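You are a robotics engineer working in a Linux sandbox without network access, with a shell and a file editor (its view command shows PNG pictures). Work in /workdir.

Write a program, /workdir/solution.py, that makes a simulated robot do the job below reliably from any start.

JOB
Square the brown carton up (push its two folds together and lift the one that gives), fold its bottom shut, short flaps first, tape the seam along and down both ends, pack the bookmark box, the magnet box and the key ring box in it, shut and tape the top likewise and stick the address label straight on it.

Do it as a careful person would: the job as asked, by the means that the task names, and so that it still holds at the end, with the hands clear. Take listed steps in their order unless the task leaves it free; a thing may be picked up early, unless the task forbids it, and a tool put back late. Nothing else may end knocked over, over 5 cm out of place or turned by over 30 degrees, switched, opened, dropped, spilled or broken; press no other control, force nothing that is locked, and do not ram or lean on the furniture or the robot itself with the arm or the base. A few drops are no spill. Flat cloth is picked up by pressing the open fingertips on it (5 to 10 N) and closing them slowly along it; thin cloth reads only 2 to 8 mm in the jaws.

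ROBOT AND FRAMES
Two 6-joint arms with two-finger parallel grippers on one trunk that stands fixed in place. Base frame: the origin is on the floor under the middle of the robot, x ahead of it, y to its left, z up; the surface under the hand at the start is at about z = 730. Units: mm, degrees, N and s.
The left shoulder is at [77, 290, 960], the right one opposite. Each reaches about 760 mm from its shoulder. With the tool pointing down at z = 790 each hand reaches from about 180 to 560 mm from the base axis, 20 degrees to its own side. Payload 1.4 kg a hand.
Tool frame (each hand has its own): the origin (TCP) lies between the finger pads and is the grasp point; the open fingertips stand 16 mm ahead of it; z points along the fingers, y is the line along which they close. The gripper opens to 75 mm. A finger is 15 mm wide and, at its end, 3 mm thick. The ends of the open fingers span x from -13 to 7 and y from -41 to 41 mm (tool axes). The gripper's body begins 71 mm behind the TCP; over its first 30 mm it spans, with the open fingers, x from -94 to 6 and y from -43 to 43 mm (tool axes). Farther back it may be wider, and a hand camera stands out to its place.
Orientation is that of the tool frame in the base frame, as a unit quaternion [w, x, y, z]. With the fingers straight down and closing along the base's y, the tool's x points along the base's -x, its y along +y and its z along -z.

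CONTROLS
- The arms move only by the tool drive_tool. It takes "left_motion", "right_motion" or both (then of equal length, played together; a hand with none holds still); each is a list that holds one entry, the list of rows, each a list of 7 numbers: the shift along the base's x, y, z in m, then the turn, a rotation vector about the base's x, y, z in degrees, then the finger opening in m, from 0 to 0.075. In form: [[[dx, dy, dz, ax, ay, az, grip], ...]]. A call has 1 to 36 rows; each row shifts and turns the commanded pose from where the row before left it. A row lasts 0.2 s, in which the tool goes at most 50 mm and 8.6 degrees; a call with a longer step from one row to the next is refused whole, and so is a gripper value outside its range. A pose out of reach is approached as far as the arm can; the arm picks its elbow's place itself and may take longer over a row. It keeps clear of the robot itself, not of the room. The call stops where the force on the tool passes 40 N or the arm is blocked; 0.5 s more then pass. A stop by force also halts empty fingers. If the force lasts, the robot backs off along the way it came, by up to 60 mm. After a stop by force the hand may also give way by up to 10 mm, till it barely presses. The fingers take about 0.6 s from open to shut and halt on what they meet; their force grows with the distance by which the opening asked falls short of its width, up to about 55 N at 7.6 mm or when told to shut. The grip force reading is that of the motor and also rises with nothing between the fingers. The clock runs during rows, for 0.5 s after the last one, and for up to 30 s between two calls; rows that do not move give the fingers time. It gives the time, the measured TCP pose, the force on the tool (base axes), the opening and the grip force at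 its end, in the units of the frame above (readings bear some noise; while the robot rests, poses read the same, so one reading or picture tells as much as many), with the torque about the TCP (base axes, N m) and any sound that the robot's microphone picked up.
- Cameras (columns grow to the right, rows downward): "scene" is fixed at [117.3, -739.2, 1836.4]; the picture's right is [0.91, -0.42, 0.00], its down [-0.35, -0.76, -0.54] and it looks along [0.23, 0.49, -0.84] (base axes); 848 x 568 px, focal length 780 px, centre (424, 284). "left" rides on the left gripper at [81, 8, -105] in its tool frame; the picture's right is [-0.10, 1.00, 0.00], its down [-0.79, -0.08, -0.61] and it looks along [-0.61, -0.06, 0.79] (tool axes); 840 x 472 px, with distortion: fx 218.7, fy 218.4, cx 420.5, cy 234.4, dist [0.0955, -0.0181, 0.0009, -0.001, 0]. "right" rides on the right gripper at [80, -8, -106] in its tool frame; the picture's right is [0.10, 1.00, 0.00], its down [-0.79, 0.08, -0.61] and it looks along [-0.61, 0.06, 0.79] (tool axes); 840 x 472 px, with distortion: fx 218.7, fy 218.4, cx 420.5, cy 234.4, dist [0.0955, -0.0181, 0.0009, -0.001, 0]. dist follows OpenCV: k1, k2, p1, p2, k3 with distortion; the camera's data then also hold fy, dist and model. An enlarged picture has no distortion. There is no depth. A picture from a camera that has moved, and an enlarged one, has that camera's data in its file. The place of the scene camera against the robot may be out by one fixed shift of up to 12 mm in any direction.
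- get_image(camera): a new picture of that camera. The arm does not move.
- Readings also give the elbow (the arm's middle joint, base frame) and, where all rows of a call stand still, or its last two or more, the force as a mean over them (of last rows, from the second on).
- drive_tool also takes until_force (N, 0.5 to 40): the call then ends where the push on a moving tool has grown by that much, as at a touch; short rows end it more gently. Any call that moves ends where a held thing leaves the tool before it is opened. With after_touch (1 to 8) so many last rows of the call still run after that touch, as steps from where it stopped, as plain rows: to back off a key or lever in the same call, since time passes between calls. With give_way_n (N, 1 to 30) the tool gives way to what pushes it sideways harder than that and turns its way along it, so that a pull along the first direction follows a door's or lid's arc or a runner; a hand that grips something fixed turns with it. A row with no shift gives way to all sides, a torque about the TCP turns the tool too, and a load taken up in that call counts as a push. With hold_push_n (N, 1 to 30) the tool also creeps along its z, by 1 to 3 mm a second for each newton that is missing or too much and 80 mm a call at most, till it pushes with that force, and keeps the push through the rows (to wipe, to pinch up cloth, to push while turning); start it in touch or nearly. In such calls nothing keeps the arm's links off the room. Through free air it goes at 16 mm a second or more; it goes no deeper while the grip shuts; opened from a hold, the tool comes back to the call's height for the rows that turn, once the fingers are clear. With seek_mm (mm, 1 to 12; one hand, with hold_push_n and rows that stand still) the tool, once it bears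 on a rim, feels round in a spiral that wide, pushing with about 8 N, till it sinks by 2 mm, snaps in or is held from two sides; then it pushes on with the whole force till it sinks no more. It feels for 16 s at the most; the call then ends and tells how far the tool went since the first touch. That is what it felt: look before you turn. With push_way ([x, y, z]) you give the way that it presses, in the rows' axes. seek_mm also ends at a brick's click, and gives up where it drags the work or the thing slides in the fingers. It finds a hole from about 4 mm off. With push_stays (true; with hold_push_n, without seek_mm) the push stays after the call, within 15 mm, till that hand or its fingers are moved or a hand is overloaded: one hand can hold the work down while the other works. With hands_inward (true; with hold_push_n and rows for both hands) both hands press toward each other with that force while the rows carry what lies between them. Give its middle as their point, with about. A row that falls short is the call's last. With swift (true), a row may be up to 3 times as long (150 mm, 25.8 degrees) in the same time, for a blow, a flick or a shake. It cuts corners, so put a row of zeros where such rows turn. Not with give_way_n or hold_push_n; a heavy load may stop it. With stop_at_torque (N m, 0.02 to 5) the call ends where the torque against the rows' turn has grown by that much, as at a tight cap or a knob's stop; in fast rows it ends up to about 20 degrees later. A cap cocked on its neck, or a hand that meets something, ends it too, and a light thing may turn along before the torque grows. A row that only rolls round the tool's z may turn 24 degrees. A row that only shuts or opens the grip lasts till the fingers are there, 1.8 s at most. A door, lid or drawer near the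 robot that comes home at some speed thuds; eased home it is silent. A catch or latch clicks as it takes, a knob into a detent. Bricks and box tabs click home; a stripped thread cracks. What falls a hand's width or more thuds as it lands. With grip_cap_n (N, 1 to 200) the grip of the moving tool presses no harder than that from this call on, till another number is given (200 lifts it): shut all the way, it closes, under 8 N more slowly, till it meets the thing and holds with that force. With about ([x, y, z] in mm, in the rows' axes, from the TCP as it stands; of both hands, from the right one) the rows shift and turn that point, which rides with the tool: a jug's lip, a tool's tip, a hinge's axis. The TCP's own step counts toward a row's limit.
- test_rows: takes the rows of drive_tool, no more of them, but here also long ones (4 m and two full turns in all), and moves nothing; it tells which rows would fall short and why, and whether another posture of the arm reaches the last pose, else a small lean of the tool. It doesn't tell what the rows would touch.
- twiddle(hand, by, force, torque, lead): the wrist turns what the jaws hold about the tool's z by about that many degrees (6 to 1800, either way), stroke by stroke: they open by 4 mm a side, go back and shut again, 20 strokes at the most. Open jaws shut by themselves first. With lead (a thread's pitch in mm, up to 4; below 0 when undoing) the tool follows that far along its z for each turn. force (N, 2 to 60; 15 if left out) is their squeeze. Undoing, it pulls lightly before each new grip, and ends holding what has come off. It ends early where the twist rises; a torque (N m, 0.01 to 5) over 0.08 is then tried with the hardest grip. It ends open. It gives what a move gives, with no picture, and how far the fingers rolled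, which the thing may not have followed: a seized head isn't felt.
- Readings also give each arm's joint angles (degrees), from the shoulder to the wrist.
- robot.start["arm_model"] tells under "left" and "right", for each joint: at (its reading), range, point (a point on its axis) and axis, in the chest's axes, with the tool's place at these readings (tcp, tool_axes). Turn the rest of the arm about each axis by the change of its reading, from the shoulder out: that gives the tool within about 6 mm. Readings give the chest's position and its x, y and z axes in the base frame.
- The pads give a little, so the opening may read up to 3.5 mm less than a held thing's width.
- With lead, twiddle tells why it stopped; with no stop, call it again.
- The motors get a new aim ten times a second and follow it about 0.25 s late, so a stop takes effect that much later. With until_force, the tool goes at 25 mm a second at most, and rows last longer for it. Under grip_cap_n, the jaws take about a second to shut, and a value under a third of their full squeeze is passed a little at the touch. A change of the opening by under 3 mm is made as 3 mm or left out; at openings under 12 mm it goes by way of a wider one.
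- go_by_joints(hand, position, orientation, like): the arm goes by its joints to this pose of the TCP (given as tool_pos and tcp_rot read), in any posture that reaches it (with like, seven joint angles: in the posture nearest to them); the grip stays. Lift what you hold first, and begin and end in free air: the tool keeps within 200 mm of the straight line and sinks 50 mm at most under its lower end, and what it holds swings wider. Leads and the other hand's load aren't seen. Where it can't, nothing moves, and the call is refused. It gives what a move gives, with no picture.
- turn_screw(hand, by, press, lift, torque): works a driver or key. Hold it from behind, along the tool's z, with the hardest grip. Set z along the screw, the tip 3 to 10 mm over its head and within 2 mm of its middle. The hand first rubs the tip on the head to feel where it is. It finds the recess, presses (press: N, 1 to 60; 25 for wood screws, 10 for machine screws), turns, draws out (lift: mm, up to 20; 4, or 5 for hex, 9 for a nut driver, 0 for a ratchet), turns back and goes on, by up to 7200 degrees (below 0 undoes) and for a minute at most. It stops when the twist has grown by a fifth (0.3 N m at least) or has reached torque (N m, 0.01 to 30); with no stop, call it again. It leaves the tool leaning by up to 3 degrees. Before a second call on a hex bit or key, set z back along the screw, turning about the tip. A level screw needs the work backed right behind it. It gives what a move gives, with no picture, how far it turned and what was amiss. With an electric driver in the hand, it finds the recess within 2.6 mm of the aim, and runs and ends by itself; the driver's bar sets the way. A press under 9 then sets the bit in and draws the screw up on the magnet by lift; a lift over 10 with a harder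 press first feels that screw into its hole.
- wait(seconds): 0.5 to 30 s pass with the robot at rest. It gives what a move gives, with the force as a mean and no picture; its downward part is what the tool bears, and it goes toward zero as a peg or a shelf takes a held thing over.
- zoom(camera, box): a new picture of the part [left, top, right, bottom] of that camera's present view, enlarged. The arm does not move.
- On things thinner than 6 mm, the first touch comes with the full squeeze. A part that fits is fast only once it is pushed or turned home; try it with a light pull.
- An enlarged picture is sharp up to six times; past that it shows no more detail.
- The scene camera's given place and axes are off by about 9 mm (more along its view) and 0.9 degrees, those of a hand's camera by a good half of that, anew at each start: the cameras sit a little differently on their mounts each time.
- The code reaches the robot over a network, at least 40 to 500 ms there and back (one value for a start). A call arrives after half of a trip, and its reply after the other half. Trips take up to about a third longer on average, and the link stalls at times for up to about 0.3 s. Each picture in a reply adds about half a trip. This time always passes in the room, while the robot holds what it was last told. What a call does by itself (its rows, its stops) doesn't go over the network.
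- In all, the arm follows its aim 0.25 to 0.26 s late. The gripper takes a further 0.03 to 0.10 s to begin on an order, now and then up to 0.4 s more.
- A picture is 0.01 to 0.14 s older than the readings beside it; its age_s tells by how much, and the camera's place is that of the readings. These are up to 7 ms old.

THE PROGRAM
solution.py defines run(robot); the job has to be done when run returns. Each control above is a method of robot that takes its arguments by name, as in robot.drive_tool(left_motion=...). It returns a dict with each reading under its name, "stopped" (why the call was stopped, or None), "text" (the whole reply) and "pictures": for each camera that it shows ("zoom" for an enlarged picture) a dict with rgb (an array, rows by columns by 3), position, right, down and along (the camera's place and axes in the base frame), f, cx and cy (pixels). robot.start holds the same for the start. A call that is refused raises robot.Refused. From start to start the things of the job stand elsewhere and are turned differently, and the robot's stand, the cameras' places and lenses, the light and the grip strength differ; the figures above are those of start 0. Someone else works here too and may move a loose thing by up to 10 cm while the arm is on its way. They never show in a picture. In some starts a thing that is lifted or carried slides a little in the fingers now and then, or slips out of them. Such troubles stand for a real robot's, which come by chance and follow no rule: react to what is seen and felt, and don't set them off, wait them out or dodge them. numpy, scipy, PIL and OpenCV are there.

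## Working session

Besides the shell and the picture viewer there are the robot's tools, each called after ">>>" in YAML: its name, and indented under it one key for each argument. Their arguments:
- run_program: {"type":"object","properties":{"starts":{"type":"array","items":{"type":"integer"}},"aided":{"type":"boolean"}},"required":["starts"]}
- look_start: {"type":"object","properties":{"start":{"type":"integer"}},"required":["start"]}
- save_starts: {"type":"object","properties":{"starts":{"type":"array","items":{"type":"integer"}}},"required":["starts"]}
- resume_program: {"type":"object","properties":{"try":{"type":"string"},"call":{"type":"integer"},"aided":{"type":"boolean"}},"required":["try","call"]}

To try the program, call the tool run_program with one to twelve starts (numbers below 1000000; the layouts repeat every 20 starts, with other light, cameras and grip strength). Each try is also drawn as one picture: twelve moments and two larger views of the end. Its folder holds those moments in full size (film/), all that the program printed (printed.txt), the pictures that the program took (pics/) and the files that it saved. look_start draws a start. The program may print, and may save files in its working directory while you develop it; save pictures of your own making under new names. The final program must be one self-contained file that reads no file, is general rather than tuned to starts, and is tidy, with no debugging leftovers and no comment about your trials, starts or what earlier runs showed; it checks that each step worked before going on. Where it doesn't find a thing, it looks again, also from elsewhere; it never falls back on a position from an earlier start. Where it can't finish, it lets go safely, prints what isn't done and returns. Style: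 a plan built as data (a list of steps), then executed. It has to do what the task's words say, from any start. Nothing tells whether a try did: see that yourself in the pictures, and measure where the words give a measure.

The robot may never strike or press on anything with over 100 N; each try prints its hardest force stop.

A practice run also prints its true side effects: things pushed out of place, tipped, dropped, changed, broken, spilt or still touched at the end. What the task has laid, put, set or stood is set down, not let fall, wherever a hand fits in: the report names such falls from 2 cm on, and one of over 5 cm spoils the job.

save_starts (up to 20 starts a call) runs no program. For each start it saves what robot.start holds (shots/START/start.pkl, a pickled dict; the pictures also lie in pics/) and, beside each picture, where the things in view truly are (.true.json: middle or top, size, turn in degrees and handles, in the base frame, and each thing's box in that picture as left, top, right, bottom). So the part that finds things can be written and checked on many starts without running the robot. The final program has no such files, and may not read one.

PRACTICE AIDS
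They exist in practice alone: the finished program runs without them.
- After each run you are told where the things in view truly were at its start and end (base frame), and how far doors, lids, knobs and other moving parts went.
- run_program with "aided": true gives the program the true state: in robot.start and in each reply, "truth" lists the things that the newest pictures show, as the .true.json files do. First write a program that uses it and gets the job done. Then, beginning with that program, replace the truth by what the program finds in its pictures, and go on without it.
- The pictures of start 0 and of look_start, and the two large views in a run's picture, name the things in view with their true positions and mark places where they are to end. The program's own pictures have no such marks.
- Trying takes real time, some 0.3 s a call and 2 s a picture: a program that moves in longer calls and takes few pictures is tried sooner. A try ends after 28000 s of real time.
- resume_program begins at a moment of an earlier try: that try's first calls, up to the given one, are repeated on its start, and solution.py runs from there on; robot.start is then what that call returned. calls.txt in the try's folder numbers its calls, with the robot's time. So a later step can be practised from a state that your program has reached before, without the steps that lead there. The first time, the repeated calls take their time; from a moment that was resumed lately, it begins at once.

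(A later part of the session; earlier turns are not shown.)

>>> run_program:
  starts: [201,203,206,208,211,214,218,219]
  aided: false

```text
start 201: the program ran to its end; ended at 1412 s after 836 calls; force stops 0; side effects: none; picture: runs/108_start201/film.png
truly, at the start (base frame, mm): brown carton middle [322.0, -190.0, 732.0], turned -129.0 degrees; bookmark box middle [321.0, 203.0, 742.0], turned 0.0 degrees; brown carton inside top [287.0, -162.0, 813.0], turned -129.0 degrees; magnet box middle [349.0, 119.0, 746.0], turned -173.0 degrees; key ring box middle [222.0, 60.0, 744.0], turned 163.0 degrees; address label middle [515.0, 87.0, 805.0], turned -108.0 degrees; brown carton left wall middle [341.0, -167.0, 738.0], turned to 2.0 degrees (shut 90.0, open 0.0); brown carton left top flap middle [409.0, -221.0, 738.0], turned to 0.0 degrees (shut 90.0, open 0.0); brown carton front top flap middle [393.0, -247.0, 732.0], turned to 0.0 degrees (shut 90.0, open 0.0); brown carton left bottom flap middle [272.0, -112.0, 738.0], turned to 0.0 degrees (shut 90.0, open 0.0); brown carton front bottom flap middle [251.0, -133.0, 732.0], turned to 0.0 degrees (shut 90.0, open 0.0); brown carton back wall middle [222.0, -315.0, 741.0], turned to 178.0 degrees (shut 90.0, open 0.0); brown carton back top flap middle [293.0, -372.0, 741.0], turned to 0.0 degrees (shut 90.0, open 0.0); leaflet middle [592.0, -245.0, 863.0], turned -90.0 degrees; brown carton back bottom flap middle [151.0, -258.0, 741.0], turned to 0.0 degrees (shut 90.0, open 0.0); brown carton right wall middle [203.0, -339.0, 735.0], turned to 2.0 degrees (shut 90.0, open 0.0)
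truly, at the end (base frame, mm): brown carton middle [433.0, -179.0, 782.0], turned -60.0 degrees; address label middle [402.0, -209.0, 835.0], turned -150.0 degrees; teal tape gun middle [363.0, -612.0, 759.0], turned 13.0 degrees; chipboard gift tag middle [190.0, 590.0, 761.0], turned -7.0 degrees; brown carton right top flap middle [398.0, -285.0, 829.0], turned to 90.0 degrees (shut 90.0, open 0.0); brown carton right wall middle [419.0, -320.0, 782.0], turned to 87.7 degrees (shut 90.0, open 0.0); brown carton back top flap middle [330.0, -246.0, 833.0], turned to 90.2 degrees (shut 90.0, open 0.0); brown carton back wall middle [294.0, -266.0, 782.0], turned to 92.3 degrees (shut 90.0, open 0.0); brown carton front top flap middle [398.0, -200.0, 833.0], turned to 90.3 degrees (shut 90.0, open 0.0); brown carton left top flap middle [329.0, -161.0, 829.0], turned to 90.0 degrees (shut 90.0, open 0.0)
truly, parts that move: brown carton left wall turns from 90 (shut) to 0 (open) degrees: 2 at the start, 2 to 130.9 on the way, 87.7 at the end; brown carton left top flap turns from 90 (shut) to 0 (open) degrees: 0 at the start, -1.5 to 133.2 on the way, 90 at the end; brown carton front top flap turns from 90 (shut) to 0 (open) degrees: 0 at the start, -0.6 to 90.3 on the way, 90.3 at the end; brown carton left bottom flap turns from 90 (shut) to 0 (open) degrees: 0 at the start, 0 to 133.5 on the way, 89.7 at the end; brown carton front bottom flap turns from 90 (shut) to 0 (open) degrees: 0 at the start, 0 to 90.3 on the way, 90 at the end; brown carton back wall turns from 90 (shut) to 0 (open) degrees: 178 at the start, 49.1 to 178 on the way, 92.3 at the end; brown carton back top flap turns from 90 (shut) to 0 (open) degrees: 0 at the start, -7.8 to 90.3 on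 the way, 90.2 at the end; brown carton back bottom flap turns from 90 (shut) to 0 (open) degrees: 0 at the start, -9.4 to 90.3 on the way, 90 at the end
Trying to set the boxes aside: stopped in row 6 (left hand): the held thing left the tool.
Trying to pack the key ring box: stopped in row 8 (right hand): the held thing left the tool.
The carton is packed, taped shut and labelled.

start 203: the program ran to its end; ended at 1488 s after 811 calls; force stops 0; side effects: none; picture: runs/108_start203/film.png
truly, at the start (base frame, mm): brown carton middle [402.0, -186.0, 732.0], turned -97.0 degrees; bookmark box middle [434.0, 127.0, 742.0], turned 64.0 degrees; brown carton inside top [358.0, -181.0, 813.0], turned -97.0 degrees; magnet box middle [391.0, -8.0, 746.0], turned 178.0 degrees; key ring box middle [268.0, 52.0, 744.0], turned 111.0 degrees; address label middle [547.0, 82.0, 805.0], turned -87.0 degrees; brown carton left bottom flap middle [319.0, -145.0, 738.0], turned to 0.0 degrees (shut 90.0, open 0.0); brown carton front bottom flap middle [312.0, -175.0, 732.0], turned to 0.0 degrees (shut 90.0, open 0.0); brown carton left wall middle [406.0, -156.0, 738.0], turned to 2.0 degrees (shut 90.0, open 0.0); brown carton back bottom flap middle [292.0, -334.0, 741.0], turned to 0.0 degrees (shut 90.0, open 0.0); brown carton back wall middle [383.0, -345.0, 741.0], turned to 178.0 degrees (shut 90.0, open 0.0); brown carton right bottom flap middle [292.0, -364.0, 735.0], turned to -0.0 degrees (shut 90.0, open 0.0); brown carton left top flap middle [493.0, -167.0, 738.0], turned to 0.0 degrees (shut 90.0, open 0.0); brown carton front top flap middle [493.0, -197.0, 732.0], turned to 0.0 degrees (shut 90.0, open 0.0); brown carton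 right wall middle [379.0, -375.0, 735.0], turned to 2.0 degrees (shut 90.0, open 0.0); brown carton back top flap middle [473.0, -356.0, 741.0], turned to 0.0 degrees (shut 90.0, open 0.0)
truly, at the end (base frame, mm): address label middle [440.0, -142.0, 835.0], turned -143.0 degrees; teal tape gun middle [354.0, -541.0, 759.0], turned 25.0 degrees; chipboard gift tag middle [240.0, 590.0, 761.0], turned -7.0 degrees; brown carton back wall middle [353.0, -216.0, 782.0], turned to 92.2 degrees (shut 90.0, open 0.0); brown carton back top flap middle [385.0, -190.0, 833.0], turned to 90.2 degrees (shut 90.0, open 0.0); brown carton right top flap middle [459.0, -218.0, 829.0], turned to 90.0 degrees (shut 90.0, open 0.0); kitchen scale middle [210.0, 760.0, 769.0], turned 0.0 degrees; brown carton right wall middle [485.0, -249.0, 782.0], turned to 87.8 degrees (shut 90.0, open 0.0); brown carton front top flap middle [445.0, -134.0, 833.0], turned to 90.3 degrees (shut 90.0, open 0.0); leaflet middle [678.0, -315.0, 863.0], turned -83.0 degrees
truly, parts that move: brown carton left bottom flap turns from 90 (shut) to 0 (open) degrees: 0 at the start, -0.6 to 134.1 on the way, 89.7 at the end; brown carton front bottom flap turns from 90 (shut) to 0 (open) degrees: 0 at the start, -1.6 to 90.3 on the way, 90 at the end; brown carton left wall turns from 90 (shut) to 0 (open) degrees: 2 at the start, 2 to 131.3 on the way, 87.8 at the end; brown carton back bottom flap turns from 90 (shut) to 0 (open) degrees: 0 at the start, -10.1 to 90.3 on the way, 90 at the end; brown carton back wall turns from 90 (shut) to 0 (open) degrees: 178 at the start, 48.7 to 178 on the way, 92.2 at the end; brown carton right bottom flap turns from 90 (shut) to 0 (open) degrees: -0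 at the start, -0 to 138.3 on the way, 89.7 at the end; brown carton left top flap turns from 90 (shut) to 0 (open) degrees: 0 at the start, -0.4 to 133.6 on the way, 90 at the end; brown carton front top flap turns from 90 (shut) to 0 (open) degrees: 0 at the start, -1.5 to 90.3 on the way, 90.3 at the end
Trying to pack the bookmark box: the bookmark box is not between the fingers.
The carton is packed, taped shut and labelled.

start 206: the program ran to its end; ended at 1788 s after 860 calls; force stops 0; side effects: none; picture: runs/108_start206/film.png
truly, at the start (base frame, mm): brown carton middle [291.0, -191.0, 732.0], turned -95.0 degrees; bookmark box middle [311.0, 157.0, 742.0], turned -92.0 degrees; brown carton inside top [246.0, -187.0, 813.0], turned -95.0 degrees; magnet box middle [414.0, 62.0, 746.0], turned -60.0 degrees; key ring box middle [244.0, 4.0, 744.0], turned 1.0 degrees; address label middle [529.0, 66.0, 805.0], turned -96.0 degrees; brown carton left wall middle [294.0, -161.0, 738.0], turned to 2.0 degrees (shut 90.0, open 0.0); brown carton left top flap middle [381.0, -169.0, 738.0], turned to 0.0 degrees (shut 90.0, open 0.0); brown carton front top flap middle [382.0, -199.0, 732.0], turned to 0.0 degrees (shut 90.0, open 0.0); brown carton back wall middle [276.0, -350.0, 741.0], turned to 178.0 degrees (shut 90.0, open 0.0); chipboard gift tag middle [240.0, 590.0, 761.0], turned -7.0 degrees; brown carton back top flap middle [367.0, -359.0, 741.0], turned to 0.0 degrees (shut 90.0, open 0.0); brown carton left bottom flap middle [207.0, -153.0, 738.0], turned to 0.0 degrees (shut 90.0, open 0.0); brown carton front bottom flap middle [200.0, -183.0, 732.0], turned to 0.0 degrees (shut 90.0, open 0.0); brown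 carton right wall middle [273.0, -381.0, 735.0], turned to 2.0 degrees (shut 90.0, open 0.0); brown carton back bottom flap middle [185.0, -342.0, 741.0], turned to 0.0 degrees (shut 90.0, open 0.0)
truly, at the end (base frame, mm): brown carton middle [459.0, -93.0, 782.0], turned -51.0 degrees; address label middle [429.0, -125.0, 835.0], turned -141.0 degrees; teal tape gun middle [483.0, -604.0, 759.0], turned 2.0 degrees; chipboard gift tag middle [240.0, 590.0, 761.0], turned -7.0 degrees; chipboard gift tag middle [70.0, 590.0, 761.0], turned 6.0 degrees; kitchen scale middle [210.0, 760.0, 769.0], turned 0.0 degrees; rubber stamp middle [-60.0, 585.0, 797.0], turned 0.0 degrees; brown carton right wall middle [468.0, -234.0, 782.0], turned to 88.0 degrees (shut 90.0, open 0.0); leaflet middle [631.0, -271.0, 863.0], turned -99.0 degrees; brown carton right top flap middle [442.0, -203.0, 829.0], turned to 90.0 degrees (shut 90.0, open 0.0); brown carton back top flap middle [367.0, -175.0, 833.0], turned to 90.2 degrees (shut 90.0, open 0.0); ink pad middle [-50.0, 720.0, 768.0], turned 90.0 degrees; brown carton back wall middle [336.0, -201.0, 782.0], turned to 92.0 degrees (shut 90.0, open 0.0)
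truly, parts that move: brown carton left wall turns from 90 (shut) to 0 (open) degrees: 2 at the start, 2 to 131.4 on the way, 88 at the end; brown carton left top flap turns from 90 (shut) to 0 (open) degrees: 0 at the start, -1.5 to 122 on the way, 90 at the end; brown carton front top flap turns from 90 (shut) to 0 (open) degrees: 0 at the start, -1.2 to 90.3 on the way, 90.3 at the end; brown carton back wall turns from 90 (shut) to 0 (open) degrees: 178 at the start, 48.6 to 178 on the way, 92 at the end; brown carton back top flap turns from 90 (shut) to 0 (open) degrees: 0 at the start, -7.4 to 90.3 on the way, 90.2 at the end; brown carton left bottom flap turns from 90 (shut) to 0 (open) degrees: 0 at the start, -0.5 to 134.7 on the way, 89.7 at the end; brown carton front bottom flap turns from 90 (shut) to 0 (open) degrees: 0 at the start, -0.1 to 90.3 on the way, 90 at the end; brown carton right wall turns from 90 (shut) to 0 (open) degrees: 2 at the start, 2 to 131.4 on the way, 88 at the end
About to pack the bookmark box: the bookmark box has moved.
The carton is packed, taped shut and labelled.

start 208: the program ran to its end; ended at 1269 s after 781 calls; force stops 0; side effects: none; picture: runs/108_start208/film.png
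truly, at the start (base frame, mm): brown carton middle [359.0, -55.0, 732.0], turned -81.0 degrees; bookmark box middle [457.0, 276.0, 742.0], turned -32.0 degrees; brown carton inside top [314.0, -61.0, 813.0], turned -81.0 degrees; magnet box middle [500.0, 117.0, 746.0], turned -4.0 degrees; key ring box middle [356.0, 132.0, 744.0], turned -47.0 degrees; address label middle [650.0, 192.0, 805.0], turned -114.0 degrees; brown carton front bottom flap middle [268.0, -68.0, 732.0], turned to 0.0 degrees (shut 90.0, open 0.0); brown carton left wall middle [354.0, -25.0, 738.0], turned to 2.0 degrees (shut 90.0, open 0.0); brown carton left bottom flap middle [268.0, -38.0, 738.0], turned to 0.0 degrees (shut 90.0, open 0.0); brown carton back wall middle [383.0, -213.0, 741.0], turned to 178.0 degrees (shut 90.0, open 0.0); brown carton back bottom flap middle [292.0, -226.0, 741.0], turned to 0.0 degrees (shut 90.0, open 0.0); brown carton left top flap middle [440.0, -12.0, 738.0], turned to 0.0 degrees (shut 90.0, open 0.0); brown carton front top flap middle [449.0, -41.0, 732.0], turned to 0.0 degrees (shut 90.0, open 0.0); brown carton right wall middle [387.0, -243.0, 735.0], turned to 2.0 degrees (shut 90.0, open 0.0); brown carton right bottom flap middle [301.0, -256.0, 735.0], turned to -0.0 degrees (shut 90.0, open 0.0); brown carton back top flap middle [473.0, -199.0, 741.0], turned to 0.0 degrees (shut 90.0, open 0.0)
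truly, at the end (base frame, mm): address label middle [459.0, -79.0, 835.0], turned -129.0 degrees; teal tape gun middle [537.0, -514.0, 759.0], turned 26.0 degrees; chipboard gift tag middle [170.0, 690.0, 761.0], turned 6.0 degrees; brown carton right top flap middle [482.0, -155.0, 829.0], turned to 90.0 degrees (shut 90.0, open 0.0); chipboard gift tag middle [340.0, 690.0, 761.0], turned -7.0 degrees; brown carton right wall middle [515.0, -180.0, 782.0], turned to 87.6 degrees (shut 90.0, open 0.0); brown carton back top flap middle [405.0, -142.0, 833.0], turned to 90.2 degrees (shut 90.0, open 0.0); brown carton back wall middle [379.0, -173.0, 782.0], turned to 92.4 degrees (shut 90.0, open 0.0); kitchen scale tare button middle [365.0, 774.0, 779.0], slid to -0.0 (shut 0.0, open 2.0); ink pad middle [50.0, 820.0, 768.0], turned 90.0 degrees
truly, parts that move: brown carton front bottom flap turns from 90 (shut) to 0 (open) degrees: 0 at the start, -0.3 to 90.3 on the way, 90 at the end; brown carton left wall turns from 90 (shut) to 0 (open) degrees: 2 at the start, 2 to 130.5 on the way, 87.6 at the end; brown carton left bottom flap turns from 90 (shut) to 0 (open) degrees: 0 at the start, -0.1 to 136 on the way, 89.7 at the end; brown carton back wall turns from 90 (shut) to 0 (open) degrees: 178 at the start, 49.5 to 178 on the way, 92.4 at the end; brown carton back bottom flap turns from 90 (shut) to 0 (open) degrees: 0 at the start, -7.9 to 90.3 on the way, 90 at the end; brown carton left top flap turns from 90 (shut) to 0 (open) degrees: 0 at the start, -0.4 to 134.5 on the way, 90 at the end; brown carton front top flap turns from 90 (shut) to 0 (open) degrees: 0 at the start, -1.9 to 90.3 on the way, 90.3 at the end; brown carton right wall turns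 from 90 (shut) to 0 (open) degrees: 2 at the start, 2 to 130.5 on the way, 87.6 at the end
Trying to set the boxes aside: stopped in row 5 (left hand): the held thing left the tool.
About to pack the bookmark box: the bookmark box has moved.
The carton is packed, taped shut and labelled.

start 211: the program ran to its end; ended at 1473 s after 754 calls; force stops 0; side effects: none; picture: runs/108_start211/film.png
truly, at the start (base frame, mm): brown carton middle [500.0, -170.0, 732.0], turned -90.0 degrees; bookmark box middle [482.0, 166.0, 742.0], turned 4.0 degrees; brown carton inside top [455.0, -170.0, 813.0], turned -90.0 degrees; magnet box middle [557.0, 7.0, 746.0], turned -1.0 degrees; key ring box middle [346.0, 85.0, 744.0], turned 92.0 degrees; address label middle [675.0, 70.0, 805.0], turned -90.0 degrees; brown carton front bottom flap middle [409.0, -170.0, 732.0], turned to 0.0 degrees (shut 90.0, open 0.0); brown carton left bottom flap middle [413.0, -140.0, 738.0], turned to 0.0 degrees (shut 90.0, open 0.0); brown carton back bottom flap middle [409.0, -330.0, 741.0], turned to 0.0 degrees (shut 90.0, open 0.0); brown carton right bottom flap middle [413.0, -360.0, 735.0], turned to -0.0 degrees (shut 90.0, open 0.0); brown carton left wall middle [500.0, -140.0, 738.0], turned to 2.0 degrees (shut 90.0, open 0.0); brown carton back wall middle [500.0, -330.0, 741.0], turned to 178.0 degrees (shut 90.0, open 0.0); brown carton right wall middle [500.0, -360.0, 735.0], turned to 2.0 degrees (shut 90.0, open 0.0); brown carton left top flap middle [587.0, -140.0, 738.0], turned to 0.0 degrees (shut 90.0, open 0.0); brown carton front top flap middle [591.0, -170.0, 732.0], turned to 0.0 degrees (shut 90.0, open 0.0); brown carton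 back top flap middle [591.0, -330.0, 741.0], turned to 0.0 degrees (shut 90.0, open 0.0)
truly, at the end (base frame, mm): brown carton middle [481.0, -27.0, 782.0], turned -35.0 degrees; address label middle [459.0, -70.0, 835.0], turned -124.0 degrees; teal tape gun middle [545.0, -579.0, 759.0], turned 12.0 degrees; chipboard gift tag middle [220.0, 590.0, 761.0], turned 6.0 degrees; chipboard gift tag middle [390.0, 590.0, 761.0], turned -7.0 degrees; kitchen scale middle [360.0, 760.0, 769.0], turned 0.0 degrees; brown carton right wall middle [526.0, -160.0, 782.0], turned to 88.4 degrees (shut 90.0, open 0.0); brown carton back wall middle [389.0, -163.0, 782.0], turned to 91.6 degrees (shut 90.0, open 0.0); brown carton back top flap middle [413.0, -130.0, 833.0], turned to 90.2 degrees (shut 90.0, open 0.0)
truly, parts that move: brown carton front bottom flap turns from 90 (shut) to 0 (open) degrees: 0 at the start, -3.1 to 90.3 on the way, 90 at the end; brown carton left bottom flap turns from 90 (shut) to 0 (open) degrees: 0 at the start, 0 to 135.5 on the way, 89.7 at the end; brown carton back bottom flap turns from 90 (shut) to 0 (open) degrees: 0 at the start, -8 to 90.3 on the way, 90 at the end; brown carton right bottom flap turns from 90 (shut) to 0 (open) degrees: -0 at the start, -0 to 137.2 on the way, 89.7 at the end; brown carton left wall turns from 90 (shut) to 0 (open) degrees: 2 at the start, 2 to 132.1 on the way, 88.4 at the end; brown carton back wall turns from 90 (shut) to 0 (open) degrees: 178 at the start, 47.9 to 178 on the way, 91.6 at the end; brown carton right wall turns from 90 (shut) to 0 (open) degrees: 2 at the start, 2 to 132.1 on the way, 88.4 at the end; brown carton left top flap turns from 90 (shut) to 0 (open) degrees: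 0 at the start, -0.6 to 133.4 on the way, 90 at the end
About to fold the bottom's long flaps: the carton has moved.
The carton is packed, taped shut and labelled.

start 214: the program ran to its end; ended at 1610 s after 873 calls; force stops 0; side effects: none; picture: runs/108_start214/film.png
truly, at the start (base frame, mm): brown carton middle [450.0, -220.0, 732.0], turned -90.0 degrees; bookmark box middle [366.0, 138.0, 742.0], turned 136.0 degrees; brown carton inside top [405.0, -220.0, 813.0], turned -90.0 degrees; magnet box middle [519.0, -5.0, 746.0], turned -35.0 degrees; key ring box middle [350.0, -25.0, 744.0], turned -6.0 degrees; address label middle [625.0, 20.0, 805.0], turned -90.0 degrees; chipboard gift tag middle [340.0, 540.0, 761.0], turned -7.0 degrees; kitchen scale tare button middle [365.0, 624.0, 779.0], slid to -0.0 (shut 0.0, open 2.0); chipboard gift tag middle [170.0, 540.0, 761.0], turned 6.0 degrees; brown carton left bottom flap middle [363.0, -190.0, 738.0], turned to 0.0 degrees (shut 90.0, open 0.0); brown carton front bottom flap middle [359.0, -220.0, 732.0], turned to 0.0 degrees (shut 90.0, open 0.0); brown carton left wall middle [450.0, -190.0, 738.0], turned to 2.0 degrees (shut 90.0, open 0.0); kitchen scale middle [310.0, 710.0, 769.0], turned 0.0 degrees; brown carton back bottom flap middle [359.0, -380.0, 741.0], turned to 0.0 degrees (shut 90.0, open 0.0); brown carton right bottom flap middle [363.0, -410.0, 735.0], turned to -0.0 degrees (shut 90.0, open 0.0); brown carton back wall middle [450.0, -380.0, 741.0], turned to 178.0 degrees (shut 90.0, open 0.0)
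truly, at the end (base frame, mm): brown carton middle [486.0, -47.0, 782.0], turned -46.0 degrees; address label middle [464.0, -87.0, 835.0], turned -137.0 degrees; teal tape gun middle [488.0, -632.0, 759.0], turned 11.0 degrees; chipboard gift tag middle [170.0, 540.0, 761.0], turned 6.0 degrees; chipboard gift tag middle [340.0, 540.0, 761.0], turned -7.0 degrees
truly, parts that move: kitchen scale tare button slides from 0 (shut) to 2 (open) mm: -0 at the start, -0 to -0 on the way, -0 at the end; brown carton left bottom flap turns from 90 (shut) to 0 (open) degrees: 0 at the start, -0.5 to 136.5 on the way, 89.7 at the end; brown carton front bottom flap turns from 90 (shut) to 0 (open) degrees: 0 at the start, -2.2 to 90.3 on the way, 90 at the end; brown carton left wall turns from 90 (shut) to 0 (open) degrees: 2 at the start, 2 to 130.8 on the way, 87.6 at the end; brown carton back bottom flap turns from 90 (shut) to 0 (open) degrees: 0 at the start, -11.5 to 90.3 on the way, 90 at the end; brown carton right bottom flap turns from 90 (shut) to 0 (open) degrees: -0 at the start, -0.1 to 137.2 on the way, 89.7 at the end; brown carton back wall turns from 90 (shut) to 0 (open) degrees: 178 at the start, 49.2 to 178 on the way, 92.4 at the end; brown carton left top flap turns from 90 (shut) to 0 (open) degrees: 0 at the start, -1.5 to 134.8 on the way, 90 at the end
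Trying to set the boxes aside: stopped in row 6 (left hand): the held thing left the tool.
About to pack the magnet box: the magnet box has moved.
Trying to pack the key ring box: stopped in row 7 (right hand): the held thing left the tool.
Trying to pack the key ring box: stopped in row 11 (left hand): the held thing left the tool.
Trying to tape the top: stopped in row 5 (right hand): the held thing left the tool.
The carton is packed, taped shut and labelled.

start 218: the program ran to its end; ended at 1340 s after 791 calls; force stops 0; side effects: none; picture: runs/108_start218/film.png
truly, at the start (base frame, mm): brown carton middle [329.0, -266.0, 732.0], turned -84.0 degrees; bookmark box middle [264.0, 142.0, 742.0], turned -30.0 degrees; brown carton inside top [285.0, -271.0, 813.0], turned -84.0 degrees; magnet box middle [403.0, -23.0, 746.0], turned 31.0 degrees; key ring box middle [253.0, -82.0, 744.0], turned 53.0 degrees; address label middle [554.0, -7.0, 805.0], turned -65.0 degrees; brown carton front bottom flap middle [238.0, -275.0, 732.0], turned to 0.0 degrees (shut 90.0, open 0.0); brown carton left bottom flap middle [239.0, -245.0, 738.0], turned to 0.0 degrees (shut 90.0, open 0.0); brown carton back bottom flap middle [254.0, -435.0, 741.0], turned to 0.0 degrees (shut 90.0, open 0.0); brown carton left wall middle [326.0, -236.0, 738.0], turned to 2.0 degrees (shut 90.0, open 0.0); brown carton back wall middle [345.0, -426.0, 741.0], turned to 178.0 degrees (shut 90.0, open 0.0); chipboard gift tag middle [240.0, 540.0, 761.0], turned -7.0 degrees; brown carton right bottom flap middle [261.0, -464.0, 735.0], turned to -0.0 degrees (shut 90.0, open 0.0); brown carton right wall middle [348.0, -456.0, 735.0], turned to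 2.0 degrees (shut 90.0, open 0.0); brown carton left top flap middle [413.0, -228.0, 738.0], turned to 0.0 degrees (shut 90.0, open 0.0); brown carton front top flap middle [420.0, -257.0, 732.0], turned to 0.0 degrees (shut 90.0, open 0.0)
truly, at the end (base frame, mm): brown carton middle [454.0, -161.0, 782.0], turned -34.0 degrees; address label middle [437.0, -204.0, 835.0], turned -122.0 degrees; teal tape gun middle [376.0, -626.0, 759.0], turned 0.0 degrees; chipboard gift tag middle [240.0, 540.0, 761.0], turned -7.0 degrees; kitchen scale tare button middle [265.0, 624.0, 779.0], slid to -0.0 (shut 0.0, open 2.0); kitchen scale middle [210.0, 710.0, 769.0], turned 0.0 degrees; brown carton back wall middle [368.0, -301.0, 782.0], turned to 92.3 degrees (shut 90.0, open 0.0); brown carton back top flap middle [391.0, -267.0, 833.0], turned to 90.2 degrees (shut 90.0, open 0.0); rubber stamp middle [-60.0, 535.0, 797.0], turned 0.0 degrees; brown carton right top flap middle [469.0, -272.0, 829.0], turned to 90.0 degrees (shut 90.0, open 0.0); brown carton right wall middle [504.0, -293.0, 782.0], turned to 87.7 degrees (shut 90.0, open 0.0); ink pad middle [-50.0, 670.0, 768.0], turned 90.0 degrees; brown carton left top flap middle [352.0, -190.0, 829.0], turned to 90.0 degrees (shut 90.0, open 0.0); brown carton front top flap middle [431.0, -195.0, 833.0], turned to 90.3 degrees (shut 90.0, open 0.0); leaflet middle [652.0, -356.0, 863.0], turned -93.0 degrees; brown carton left wall middle [318.0, -169.0, 782.0], turned to 87.7 degrees (shut 90.0, open 0.0)
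truly, parts that move: brown carton front bottom flap turns from 90 (shut) to 0 (open) degrees: 0 at the start, -0.1 to 90.3 on the way, 90 at the end; brown carton left bottom flap turns from 90 (shut) to 0 (open) degrees: 0 at the start, -0.1 to 132.7 on the way, 89.7 at the end; brown carton back bottom flap turns from 90 (shut) to 0 (open) degrees: 0 at the start, -7.6 to 90.3 on the way, 90 at the end; brown carton left wall turns from 90 (shut) to 0 (open) degrees: 2 at the start, 2 to 130.5 on the way, 87.7 at the end; brown carton back wall turns from 90 (shut) to 0 (open) degrees: 178 at the start, 49.5 to 178 on the way, 92.3 at the end; brown carton right bottom flap turns from 90 (shut) to 0 (open) degrees: -0 at the start, -0.3 to 137 on the way, 89.7 at the end; brown carton right wall turns from 90 (shut) to 0 (open) degrees: 2 at the start, 2 to 130.5 on the way, 87.7 at the end; brown carton left top flap turns from 90 (shut) to 0 (open) degrees: 0 at the start, -0.5 to 132.1 on the way, 90 at the end
The carton is packed, taped shut and labelled.

start 219: the program ran to its end; ended at 1554 s after 829 calls; force stops 0; side effects: none; picture: runs/108_start219/film.png
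truly, at the start (base frame, mm): brown carton middle [528.0, -116.0, 732.0], turned -119.0 degrees; bookmark box middle [525.0, 237.0, 742.0], turned -41.0 degrees; brown carton inside top [489.0, -94.0, 813.0], turned -119.0 degrees; magnet box middle [525.0, 88.0, 746.0], turned -44.0 degrees; key ring box middle [384.0, 143.0, 744.0], turned 32.0 degrees; address label middle [690.0, 153.0, 805.0], turned -67.0 degrees; brown carton back bottom flap middle [370.0, -211.0, 741.0], turned to 0.0 degrees (shut 90.0, open 0.0); brown carton right bottom flap middle [358.0, -239.0, 735.0], turned to -0.0 degrees (shut 90.0, open 0.0); brown carton front bottom flap middle [448.0, -71.0, 732.0], turned to 0.0 degrees (shut 90.0, open 0.0); brown carton left bottom flap middle [466.0, -47.0, 738.0], turned to 0.0 degrees (shut 90.0, open 0.0); brown carton back wall middle [449.0, -256.0, 741.0], turned to 178.0 degrees (shut 90.0, open 0.0); brown carton right wall middle [434.0, -282.0, 735.0], turned to 2.0 degrees (shut 90.0, open 0.0); brown carton left wall middle [542.0, -90.0, 738.0], turned to 2.0 degrees (shut 90.0, open 0.0); brown carton back top flap middle [529.0, -300.0, 741.0], turned to 0.0 degrees (shut 90.0, open 0.0); brown carton right top flap middle [511.0, -325.0, 735.0], turned to -0.0 degrees (shut 90.0, open 0.0); brown carton front top flap middle [607.0, -161.0, 732.0], turned to 0.0 degrees (shut 90.0, open 0.0)
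truly, at the end (base frame, mm): brown carton middle [476.0, 13.0, 782.0], turned -38.0 degrees; address label middle [447.0, -31.0, 835.0], turned -130.0 degrees; teal tape gun middle [670.0, -529.0, 759.0], turned 1.0 degrees; chipboard gift tag middle [220.0, 640.0, 761.0], turned 6.0 degrees; chipboard gift tag middle [390.0, 640.0, 761.0], turned -7.0 degrees; kitchen scale tare button middle [415.0, 724.0, 779.0], slid to -0.0 (shut 0.0, open 2.0); kitchen scale middle [360.0, 810.0, 769.0], turned 0.0 degrees
truly, parts that move: brown carton back bottom flap turns from 90 (shut) to 0 (open) degrees: 0 at the start, -9.5 to 90.3 on the way, 90 at the end; brown carton right bottom flap turns from 90 (shut) to 0 (open) degrees: -0 at the start, -0 to 140 on the way, 89.7 at the end; brown carton front bottom flap turns from 90 (shut) to 0 (open) degrees: 0 at the start, -0.2 to 90.3 on the way, 90 at the end; brown carton left bottom flap turns from 90 (shut) to 0 (open) degrees: 0 at the start, -0.3 to 136.5 on the way, 89.7 at the end; brown carton back wall turns from 90 (shut) to 0 (open) degrees: 178 at the start, 50 to 178 on the way, 92.2 at the end; brown carton right wall turns from 90 (shut) to 0 (open) degrees: 2 at the start, 2 to 130 on the way, 87.8 at the end; brown carton left wall turns from 90 (shut) to 0 (open) degrees: 2 at the start, 2 to 130 on the way, 87.8 at the end; brown carton back top flap turns from 90 (shut) to 0 (open) degrees: 0 at the start, -7.2 to 90.3 on the way, 90.2 at the end
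Trying to tape the top: the tape gun has caught on something.
Trying to tape the top: stopped in row 18 (right hand): the held thing left the tool.
The carton is packed, taped shut and labelled.
```

View /workdir/runs/108_start219/film.png

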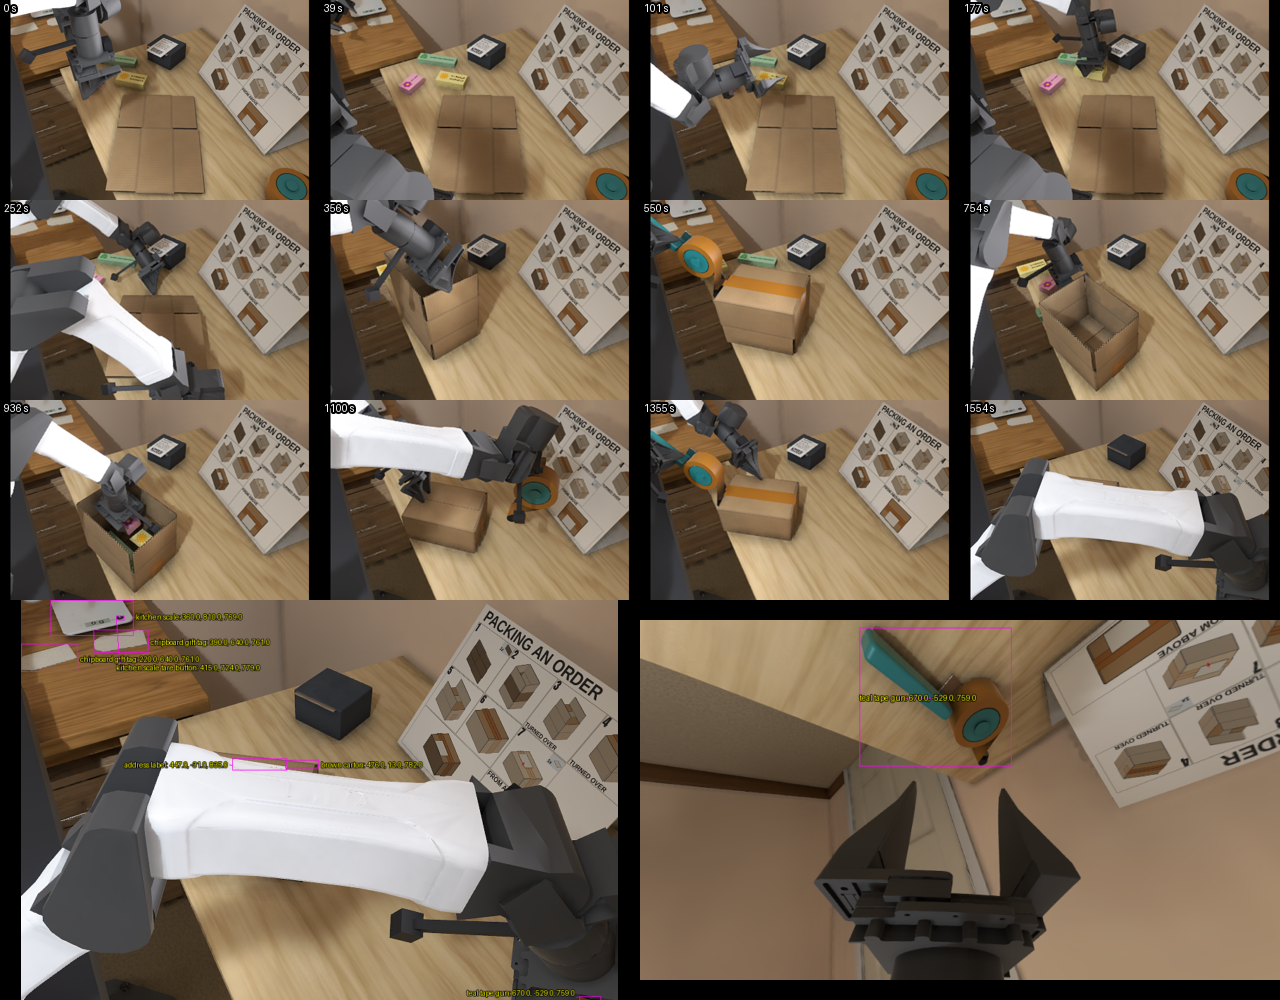

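```bash
cd /workdir; cat fin/j_tape.py; cat dev/ends.py; ls runs/108_start219 runs/108_start219/film; ls runs/108_start219/pics | tail -24 | tr '\n' ' '
```

```text
# ---------------------------------------------------------------- taping

GUN_UPRIGHT = rz(-90) @ np.array([[0, 1, 0], [0, 0, -1], [-1, 0, 0]])
GUN_IN_HAND = Gun(vec(0, 0, 0), np.eye(3)).seen_from(gun_aim(Gun(vec(0, 0, 0), np.eye(3)), WORKING_GRASP))
Stop = namedtuple("Stop", "along height pitch against force", defaults=(None, 0.0))
Stop.__doc__ = "A place of the gun's roller along the seam and over the top, the gun's pitch, and what it bears on."
RIGHT_END, TOP, LEFT_END = (0, 1, 0), (0, 0, -1), (0, -1, 0)
BESIDE = Stop(-200, 30, 5)
SET_ON = [Stop(-165, -30, 5), Stop(-150, -42, 2), Stop(-135, -42, 2)]
UP_THE_END = [Stop(-128, -42, 2, RIGHT_END), *(Stop(-125, height, 2, RIGHT_END, 7) for height in (-42, -26, -10))]
OVER_THE_EDGE = [Stop(-125, height, min(5 + 2 * height, 28), RIGHT_END, 3.5) for height in range(0, 31, 5)]
FIRST_HALF = [Stop(along, 11.5, pitch, TOP, 7) for along, pitch in ((-85, 28), (-55, 21), (-25, 14), (2, 10))]
SECOND_HALF = [Stop(along, 11.5, pitch, TOP, 7) for along, pitch in ((30, 17), (58, 28), (82, 39), (100, 48))]
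DOWN_THE_END = [Stop(116, 11.5, 50, TOP, 5), Stop(138, 11.5, 50, TOP, 4), Stop(138, -2, 50), Stop(135, -14, 50),
                *(Stop(125, height, 50, LEFT_END, 5 - 0.09 * height) for height in (-14, -28, -44)), Stop(140, -44, 50, LEFT_END)]
TEAR_OFF = [Stop(along, -42, pitch) for along, pitch in
            ((160, 45), (175, 35), (190, 25), (200, 20), (210, 15), (220, 10), (230, 10), (240, 10))] + [Stop(240, 40, 10)]


def roller_aim(held, carton, stop):
    """The aim that brings the gun, as it lies in the hand, to a stop."""
    rotation = carton.rotation @ GUN_UPRIGHT @ rz(stop.pitch)
    gun = Gun(carton.at(0, stop.along, 52.7 + stop.height) - rotation @ GUN_ROLLER, rotation)
    return replace(held.aim_for(gun), at=held.at(*GUN_ROLLER), push=stop.force * carton.rotation @ (stop.against or NO_PUSH))


def anchor(carton, along, up=0, out=0):
    """The left fingertips on the far flap, where they keep the carton from sliding, or above it."""
    aim = tip_at(carton.at(56 + 55 * out, along + (30 - along) * out, 55.7 + up), carton.rotation @ leaning(-120, 60))
    return aim if up else aim.pushing(carton.rotation @ (0, 1.5, -18))


def best_anchor(job, held, carton, floor=-math.inf):
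    """How far along the carton the left hand leaves room for the right to tape the left end, and the margin."""
    def score(along, low):
        moments = [{LEFT: anchor(carton, along, up), RIGHT: roller_aim(held, carton, DOWN_THE_END[k]), "cargo": {RIGHT: held}}
                   for up, k in ((0, 1), (0, 3), (70, -1))]
        return job.rig.ease(moments, [CARTON, GUN], max(low, floor))
    return best((-15, 20, 60), score, 18)


def taping_moments(carton):
    stops = (BESIDE, SET_ON[1], UP_THE_END[-1], SECOND_HALF[-1], *TEAR_OFF[-2:])
    return ([{RIGHT: roller_aim(GUN_IN_HAND, carton, stop), "cargo": {RIGHT: GUN_IN_HAND}} for stop in stops]
            + [{LEFT: aim} for aim in (near_press(carton, 90, 5), anchor(carton, 0, 37, 1))])


def taping_ease(job, carton, floor):
    least = carton_ease(job, long_moments(carton), between(job.carton, carton, 2), floor)
    if least > floor:
        least = min(least, job.rig.ease(taping_moments(carton), [CARTON, GUN], floor))
    return min(least, best_anchor(job, GUN_IN_HAND, carton, floor)[1]) if least > floor else least


def taping_place(job):
    spots = nearest_first(both_ways(15, 3) + [-60, -70, -80], both_ways(20, 3) + [-80, -100], both_ways(5, 2) + [-15, -20])
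    return choose((job.carton.placed(vec(410 + x, -100 + y, 0), 46 + yaw) for x, y, yaw in spots),
                  partial(taping_ease, job), "tape the carton", enough=16)


def roll(job, stops):
    """Takes the gun through the stops, at each making up for what it is off, except against the carton."""
    arm = job.rig[RIGHT]
    for stop in stops:
        job.rig.move({RIGHT: roller_aim(arm.cargo, job.carton, stop)}, speed=8, turn=4)
        if norm(arm.here().point - arm.aim.point) > 28:
            raise Trouble("the tape gun has caught on something")
        arm.correct(0.7, job.carton.rotation @ (stop.against or NO_PUSH))


def climb(job):
    """Raises the roller, which bears on the right end, until it rolls over the edge onto the top."""
    arm = job.rig[RIGHT]
    for stop in OVER_THE_EDGE:
        job.rig.move({RIGHT: roller_aim(arm.cargo, job.carton, stop)}, speed=6, turn=3)
        if (arm.here().point - arm.aim.point) @ job.carton.rotation[:, 1] > 14:
            return
    raise Trouble("the tape gun's roller does not get over the edge")


def lay_tape(job):
    """Runs one strip up the right end, along the seam and down the left end, and tears it off."""
    rig, carton = job.rig, job.carton
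    steady = partial(anchor, carton, best_anchor(job, rig[RIGHT].cargo, carton)[0])
    job.holding = False
    rig.move({LEFT: rig[LEFT].aim.pushing(carton.rotation @ (0, -2, -15))})
    rig.heard.clear()
    roll(job, SET_ON + UP_THE_END)
    climb(job)
    roll(job, FIRST_HALF)
    if "rip" not in rig.heard:
        roll(job, [Stop(-10, 35, 12), Stop(-90, 50, 20)])
        job.holding = True
        raise Trouble("no tape is heard to come off the roll")
    job.carton = replace(carton.folded(**dict.fromkeys(SIDES, 90)), taped=True)
    clear = rig[LEFT].aim.moved(carton.rotation @ (6, 4, 25))
    rig.move({LEFT: rig[LEFT].aim.up(0)}, speed=4, loose=True)
    rig.move({LEFT: clear}, {LEFT: clear.moved(carton.rotation @ (64, 16, 20))}, {LEFT: steady(37, 1)}, loose=True)
    roll(job, SECOND_HALF)
    rig.move({LEFT: steady(27)}, {LEFT: steady(3)})
    rig.move({LEFT: steady()}, speed=5)
    roll(job, DOWN_THE_END)
    rig.move({LEFT: steady(70)})
    job.park(LEFT)
    job.sealed = "snap" not in rig.heard
    roll(job, TEAR_OFF)


def view_ends(job):
    """Looks at the carton from both ends of its seam, and gives the two views."""
    carton, views = job.carton, []
    for hand, eye, target in ((LEFT, (-20, 240, 220), (0, 90, 20)), (RIGHT, (-160, -250, 130), (60, -150, 0))):
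        job.park(OTHER[hand])
        views.append(job.view_from(hand, carton.at(*eye), carton.at(*target)))
    if not job.accept(CARTON, locate(carton, views, job.screens(CARTON), {"x": 21, "y": 21, "yaw": 12}, ["shear"])):
        job.find(CARTON, RIGHT, afresh=True)
        if displacement(carton, job.carton) > 30:
            raise Moved("the carton has moved")
    return views


def hold_flaps(job):
    """Brings the left hand back onto the long flaps, whether a faulty strip keeps them down or not."""
    view_ends(job)
    if not job.carton.taped:
        return fold_longs(job)
    bring_in_reach(job, taping_place(job), taping_moments)
    job.park(RIGHT)
    job.rig.travel({LEFT: near_press(job.carton, 90, 80)})
    job.rig.move({LEFT: near_press(job.carton, 90, 20)})
    job.rig.settle(LEFT)
    job.rig.move({LEFT: near_press(job.carton, 90, 4)}, {LEFT: near_press(job.carton, 90, 4, 12)}, speed=4)
    job.holding = True


def tape(job):
    rig = job.rig
    if not job.sealed:
        if not job.holding:
            hold_flaps(job)
        ready_gun(job)
        pick_gun(job, WORKING_GRASP)
        rig.move({RIGHT: rig[RIGHT].aim.up(80)}, speed=15)
        rig.travel({RIGHT: roller_aim(rig[RIGHT].cargo, job.carton, BESIDE)}, speed=30)
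        rig.settle(RIGHT)
        job.sight_load(RIGHT, HANDS)
        lay_tape(job)
        put_back(job, RIGHT)


def bare(carton, views, face, spots):
    """How many of the spots on a face are seen to look no different from the card on either side of them."""
    points = np.array([[carton.at(*spot) + across * carton.rotation[:, 0] for spot in spots] for across in (7, -7, 45, -45)])
    contrast = np.full(len(spots), -np.inf)
    for view in views:
        colours, valid = view.sample(view.colours(), points)
        valid = valid.all(0) & (unit(view.centre - points[0]) @ carton.rotation @ face < -0.2)
        difference = np.linalg.norm((colours[:2] - colours[2:].mean(0)) * (0.25, 1, 0.4), axis=-1).min(0)
        contrast[valid] = np.maximum(contrast, difference)[valid]
    return int((np.isfinite(contrast) & (contrast < 0.04)).sum())


def check_tape(job):
    """Looks at the strip. Where part of it is missing, the seam is taped again."""
    tape(job)
    views = view_ends(job)
    faces = {"top": (TOP, [(0, along, 52.7) for along in range(-96, 97, 6)]),
             **{f"{hand} end": (face, [(0, 113.4 * SIDE[hand], height) for height in range(40, 15, -4)])
                for hand, face in ((LEFT, LEFT_END), (RIGHT, RIGHT_END))}}
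    missing = [name for name, face in faces.items() if bare(job.carton, views, *face) > 1]
    if missing or not job.carton.taped:
        job.sealed = False
        raise Trouble(f"tape is missing on the {' and the '.join(missing or ['flaps'])}")
"""ends.py RUN:FROMPIC ... : rectified end walls in all later views"""
from off import *
ims=[]
for a in sys.argv[1:]:
    r,p0=a.split(':'); got=[]
    for f in sorted(glob.glob(rundir(r)+'/fit*')):
        p=int(f[-7:-4]); d=obj(r,f'fit{p:03d}')
        if p<int(p0) or d['name']!=CARTON or d['fit'].match<.62: continue
        c=d['fit'].thing
        for v in shots(r,[p-1,p]):
            for s in (1,-1):
                P=np.array([[c.at(x,113.4*s,z) for x in range(-90,91,1)] for z in range(70,-71,-1)])
                face=unit(v.centre-P[70,90])@c.rotation[:,1]*s; im,ok=v.sample(v.rgb,P)
                if face>.15 and ok.mean()>.6:
                    im=np.clip(im*(130/np.median(im[...,0])),0,255).astype('u1'); cv2.putText(im,f'{r[9:]} p{v.number}{v.hand[0]} {s} {face:.1f}',(3,12),0,.4,(255,255,255)); got.append(im)
    ims+=got
save(tile(ims,8))
runs/108_start219:
calls.txt
film
film.png
pics
printed.txt
solution.py

runs/108_start219/film:
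00_0s.png
01_39s.png
02_101s.png
03_177s.png
04_252s.png
05_356s.png
06_550s.png
07_754s.png
08_936s.png
09_1100s.png
10_1355s.png
11_1554s.png
804_left.json 804_left.png 808_right.json 808_right.png 812_left.json 812_left.png 817_right.json 817_right.png 823_left.json 823_left.png 835_right.json 835_right.png 836_right.json 836_right.png 855_right.json 855_right.png 869_right.json 869_right.png 872_right.json 872_right.png 874_right.json 874_right.png 888_right.json 888_right.png 
```

```bash
cd /workdir/dev; cat ../runs/108_start219/pics/804_left.json | head -c 600; cat > vf.py <<'E'
"""vf.py RUN_startN ... : close-ups of a final-build try: bottom ends, packed, top ends, label"""
import sys,glob,json,os,cv2,numpy as np
rows=[]
for r in sys.argv[1:]:
    fs=sorted(glob.glob(f'/workdir/runs/{r}/pics/*.png'),key=lambda f:int(os.path.basename(f).split('_')[0])); fs=[f for f in fs if 'scene' not in f]
    J=[json.load(open(f[:-4]+'.json')) for f in fs]; P=np.array([j['position'] for j in J])
    pairs=[k for k in range(30,len(fs)-1) if 'left' in fs[k] and 'right' in fs[k+1] and abs(P[k,2]-1003)<25 and abs(P[k+1,2]-913)<25 and abs(np.linalg.norm(P[k]-P[k+1])-517)<35]
    def cut(k,w=420,h=330,y=150):
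        im=cv2.imread(fs[k]); j=J[k]; a=np.degrees(np.arctan2(j['right'][2],-j['down'][2]))
        M=cv2.getRotationMatrix2D((420,y),a,1.0); M[:,2]+=(w/2-420,h/2-y); o=cv2.warpAffine(im,M,(w,h))
        o=np.clip(o*(125/np.median(im[...,2])),0,255).astype('u1'); cv2.putText(o,r[9:]+' '+os.path.basename(fs[k])[:-4],(3,14),0,.5,(255,255,255)); return o
    gap=np.argmax(np.diff(pairs)); b,t=pairs[gap],pairs[-1]
    lab=[k for k in range(t+2,len(fs)) if abs(P[k,2]-1043)<14 and 'right' in fs[k] and P[k,1]>-420][-1]
    rows.append(np.hstack([cut(k,330,230,185) for k in (b,b+1,t,t+1,lab)]))
cv2.imwrite('/workdir/w/a.png',np.vstack(rows))
E
python3 vf.py 108_start201 108_start203 108_start214 108_start219
```

```text
{"position": [238.2, 89.7, 1000.4], "right": [0.7726, 0.5994, 0.2094], "down": [0.1613, -0.5043, 0.8483], "along": [0.6141, -0.6216, -0.4864], "f": 218.7, "cx": 420.5, "cy": 234.4, "fy": 218.4, "dist": [0.0955, -0.0181, 0.0009, -0.001, 0], "model": "radial", "age_s": 0.072}Traceback (most recent call last):
  File "/workdir/dev/vf.py", line 12, in <module>
    gap=np.argmax(np.diff(pairs)); b,t=pairs[gap],pairs[-1]
    return _wrapfunc(a, 'argmax', axis=axis, out=out, **kwds)
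    return bound(*args, **kwds)
ValueError: attempt to get argmax of an empty sequence
```

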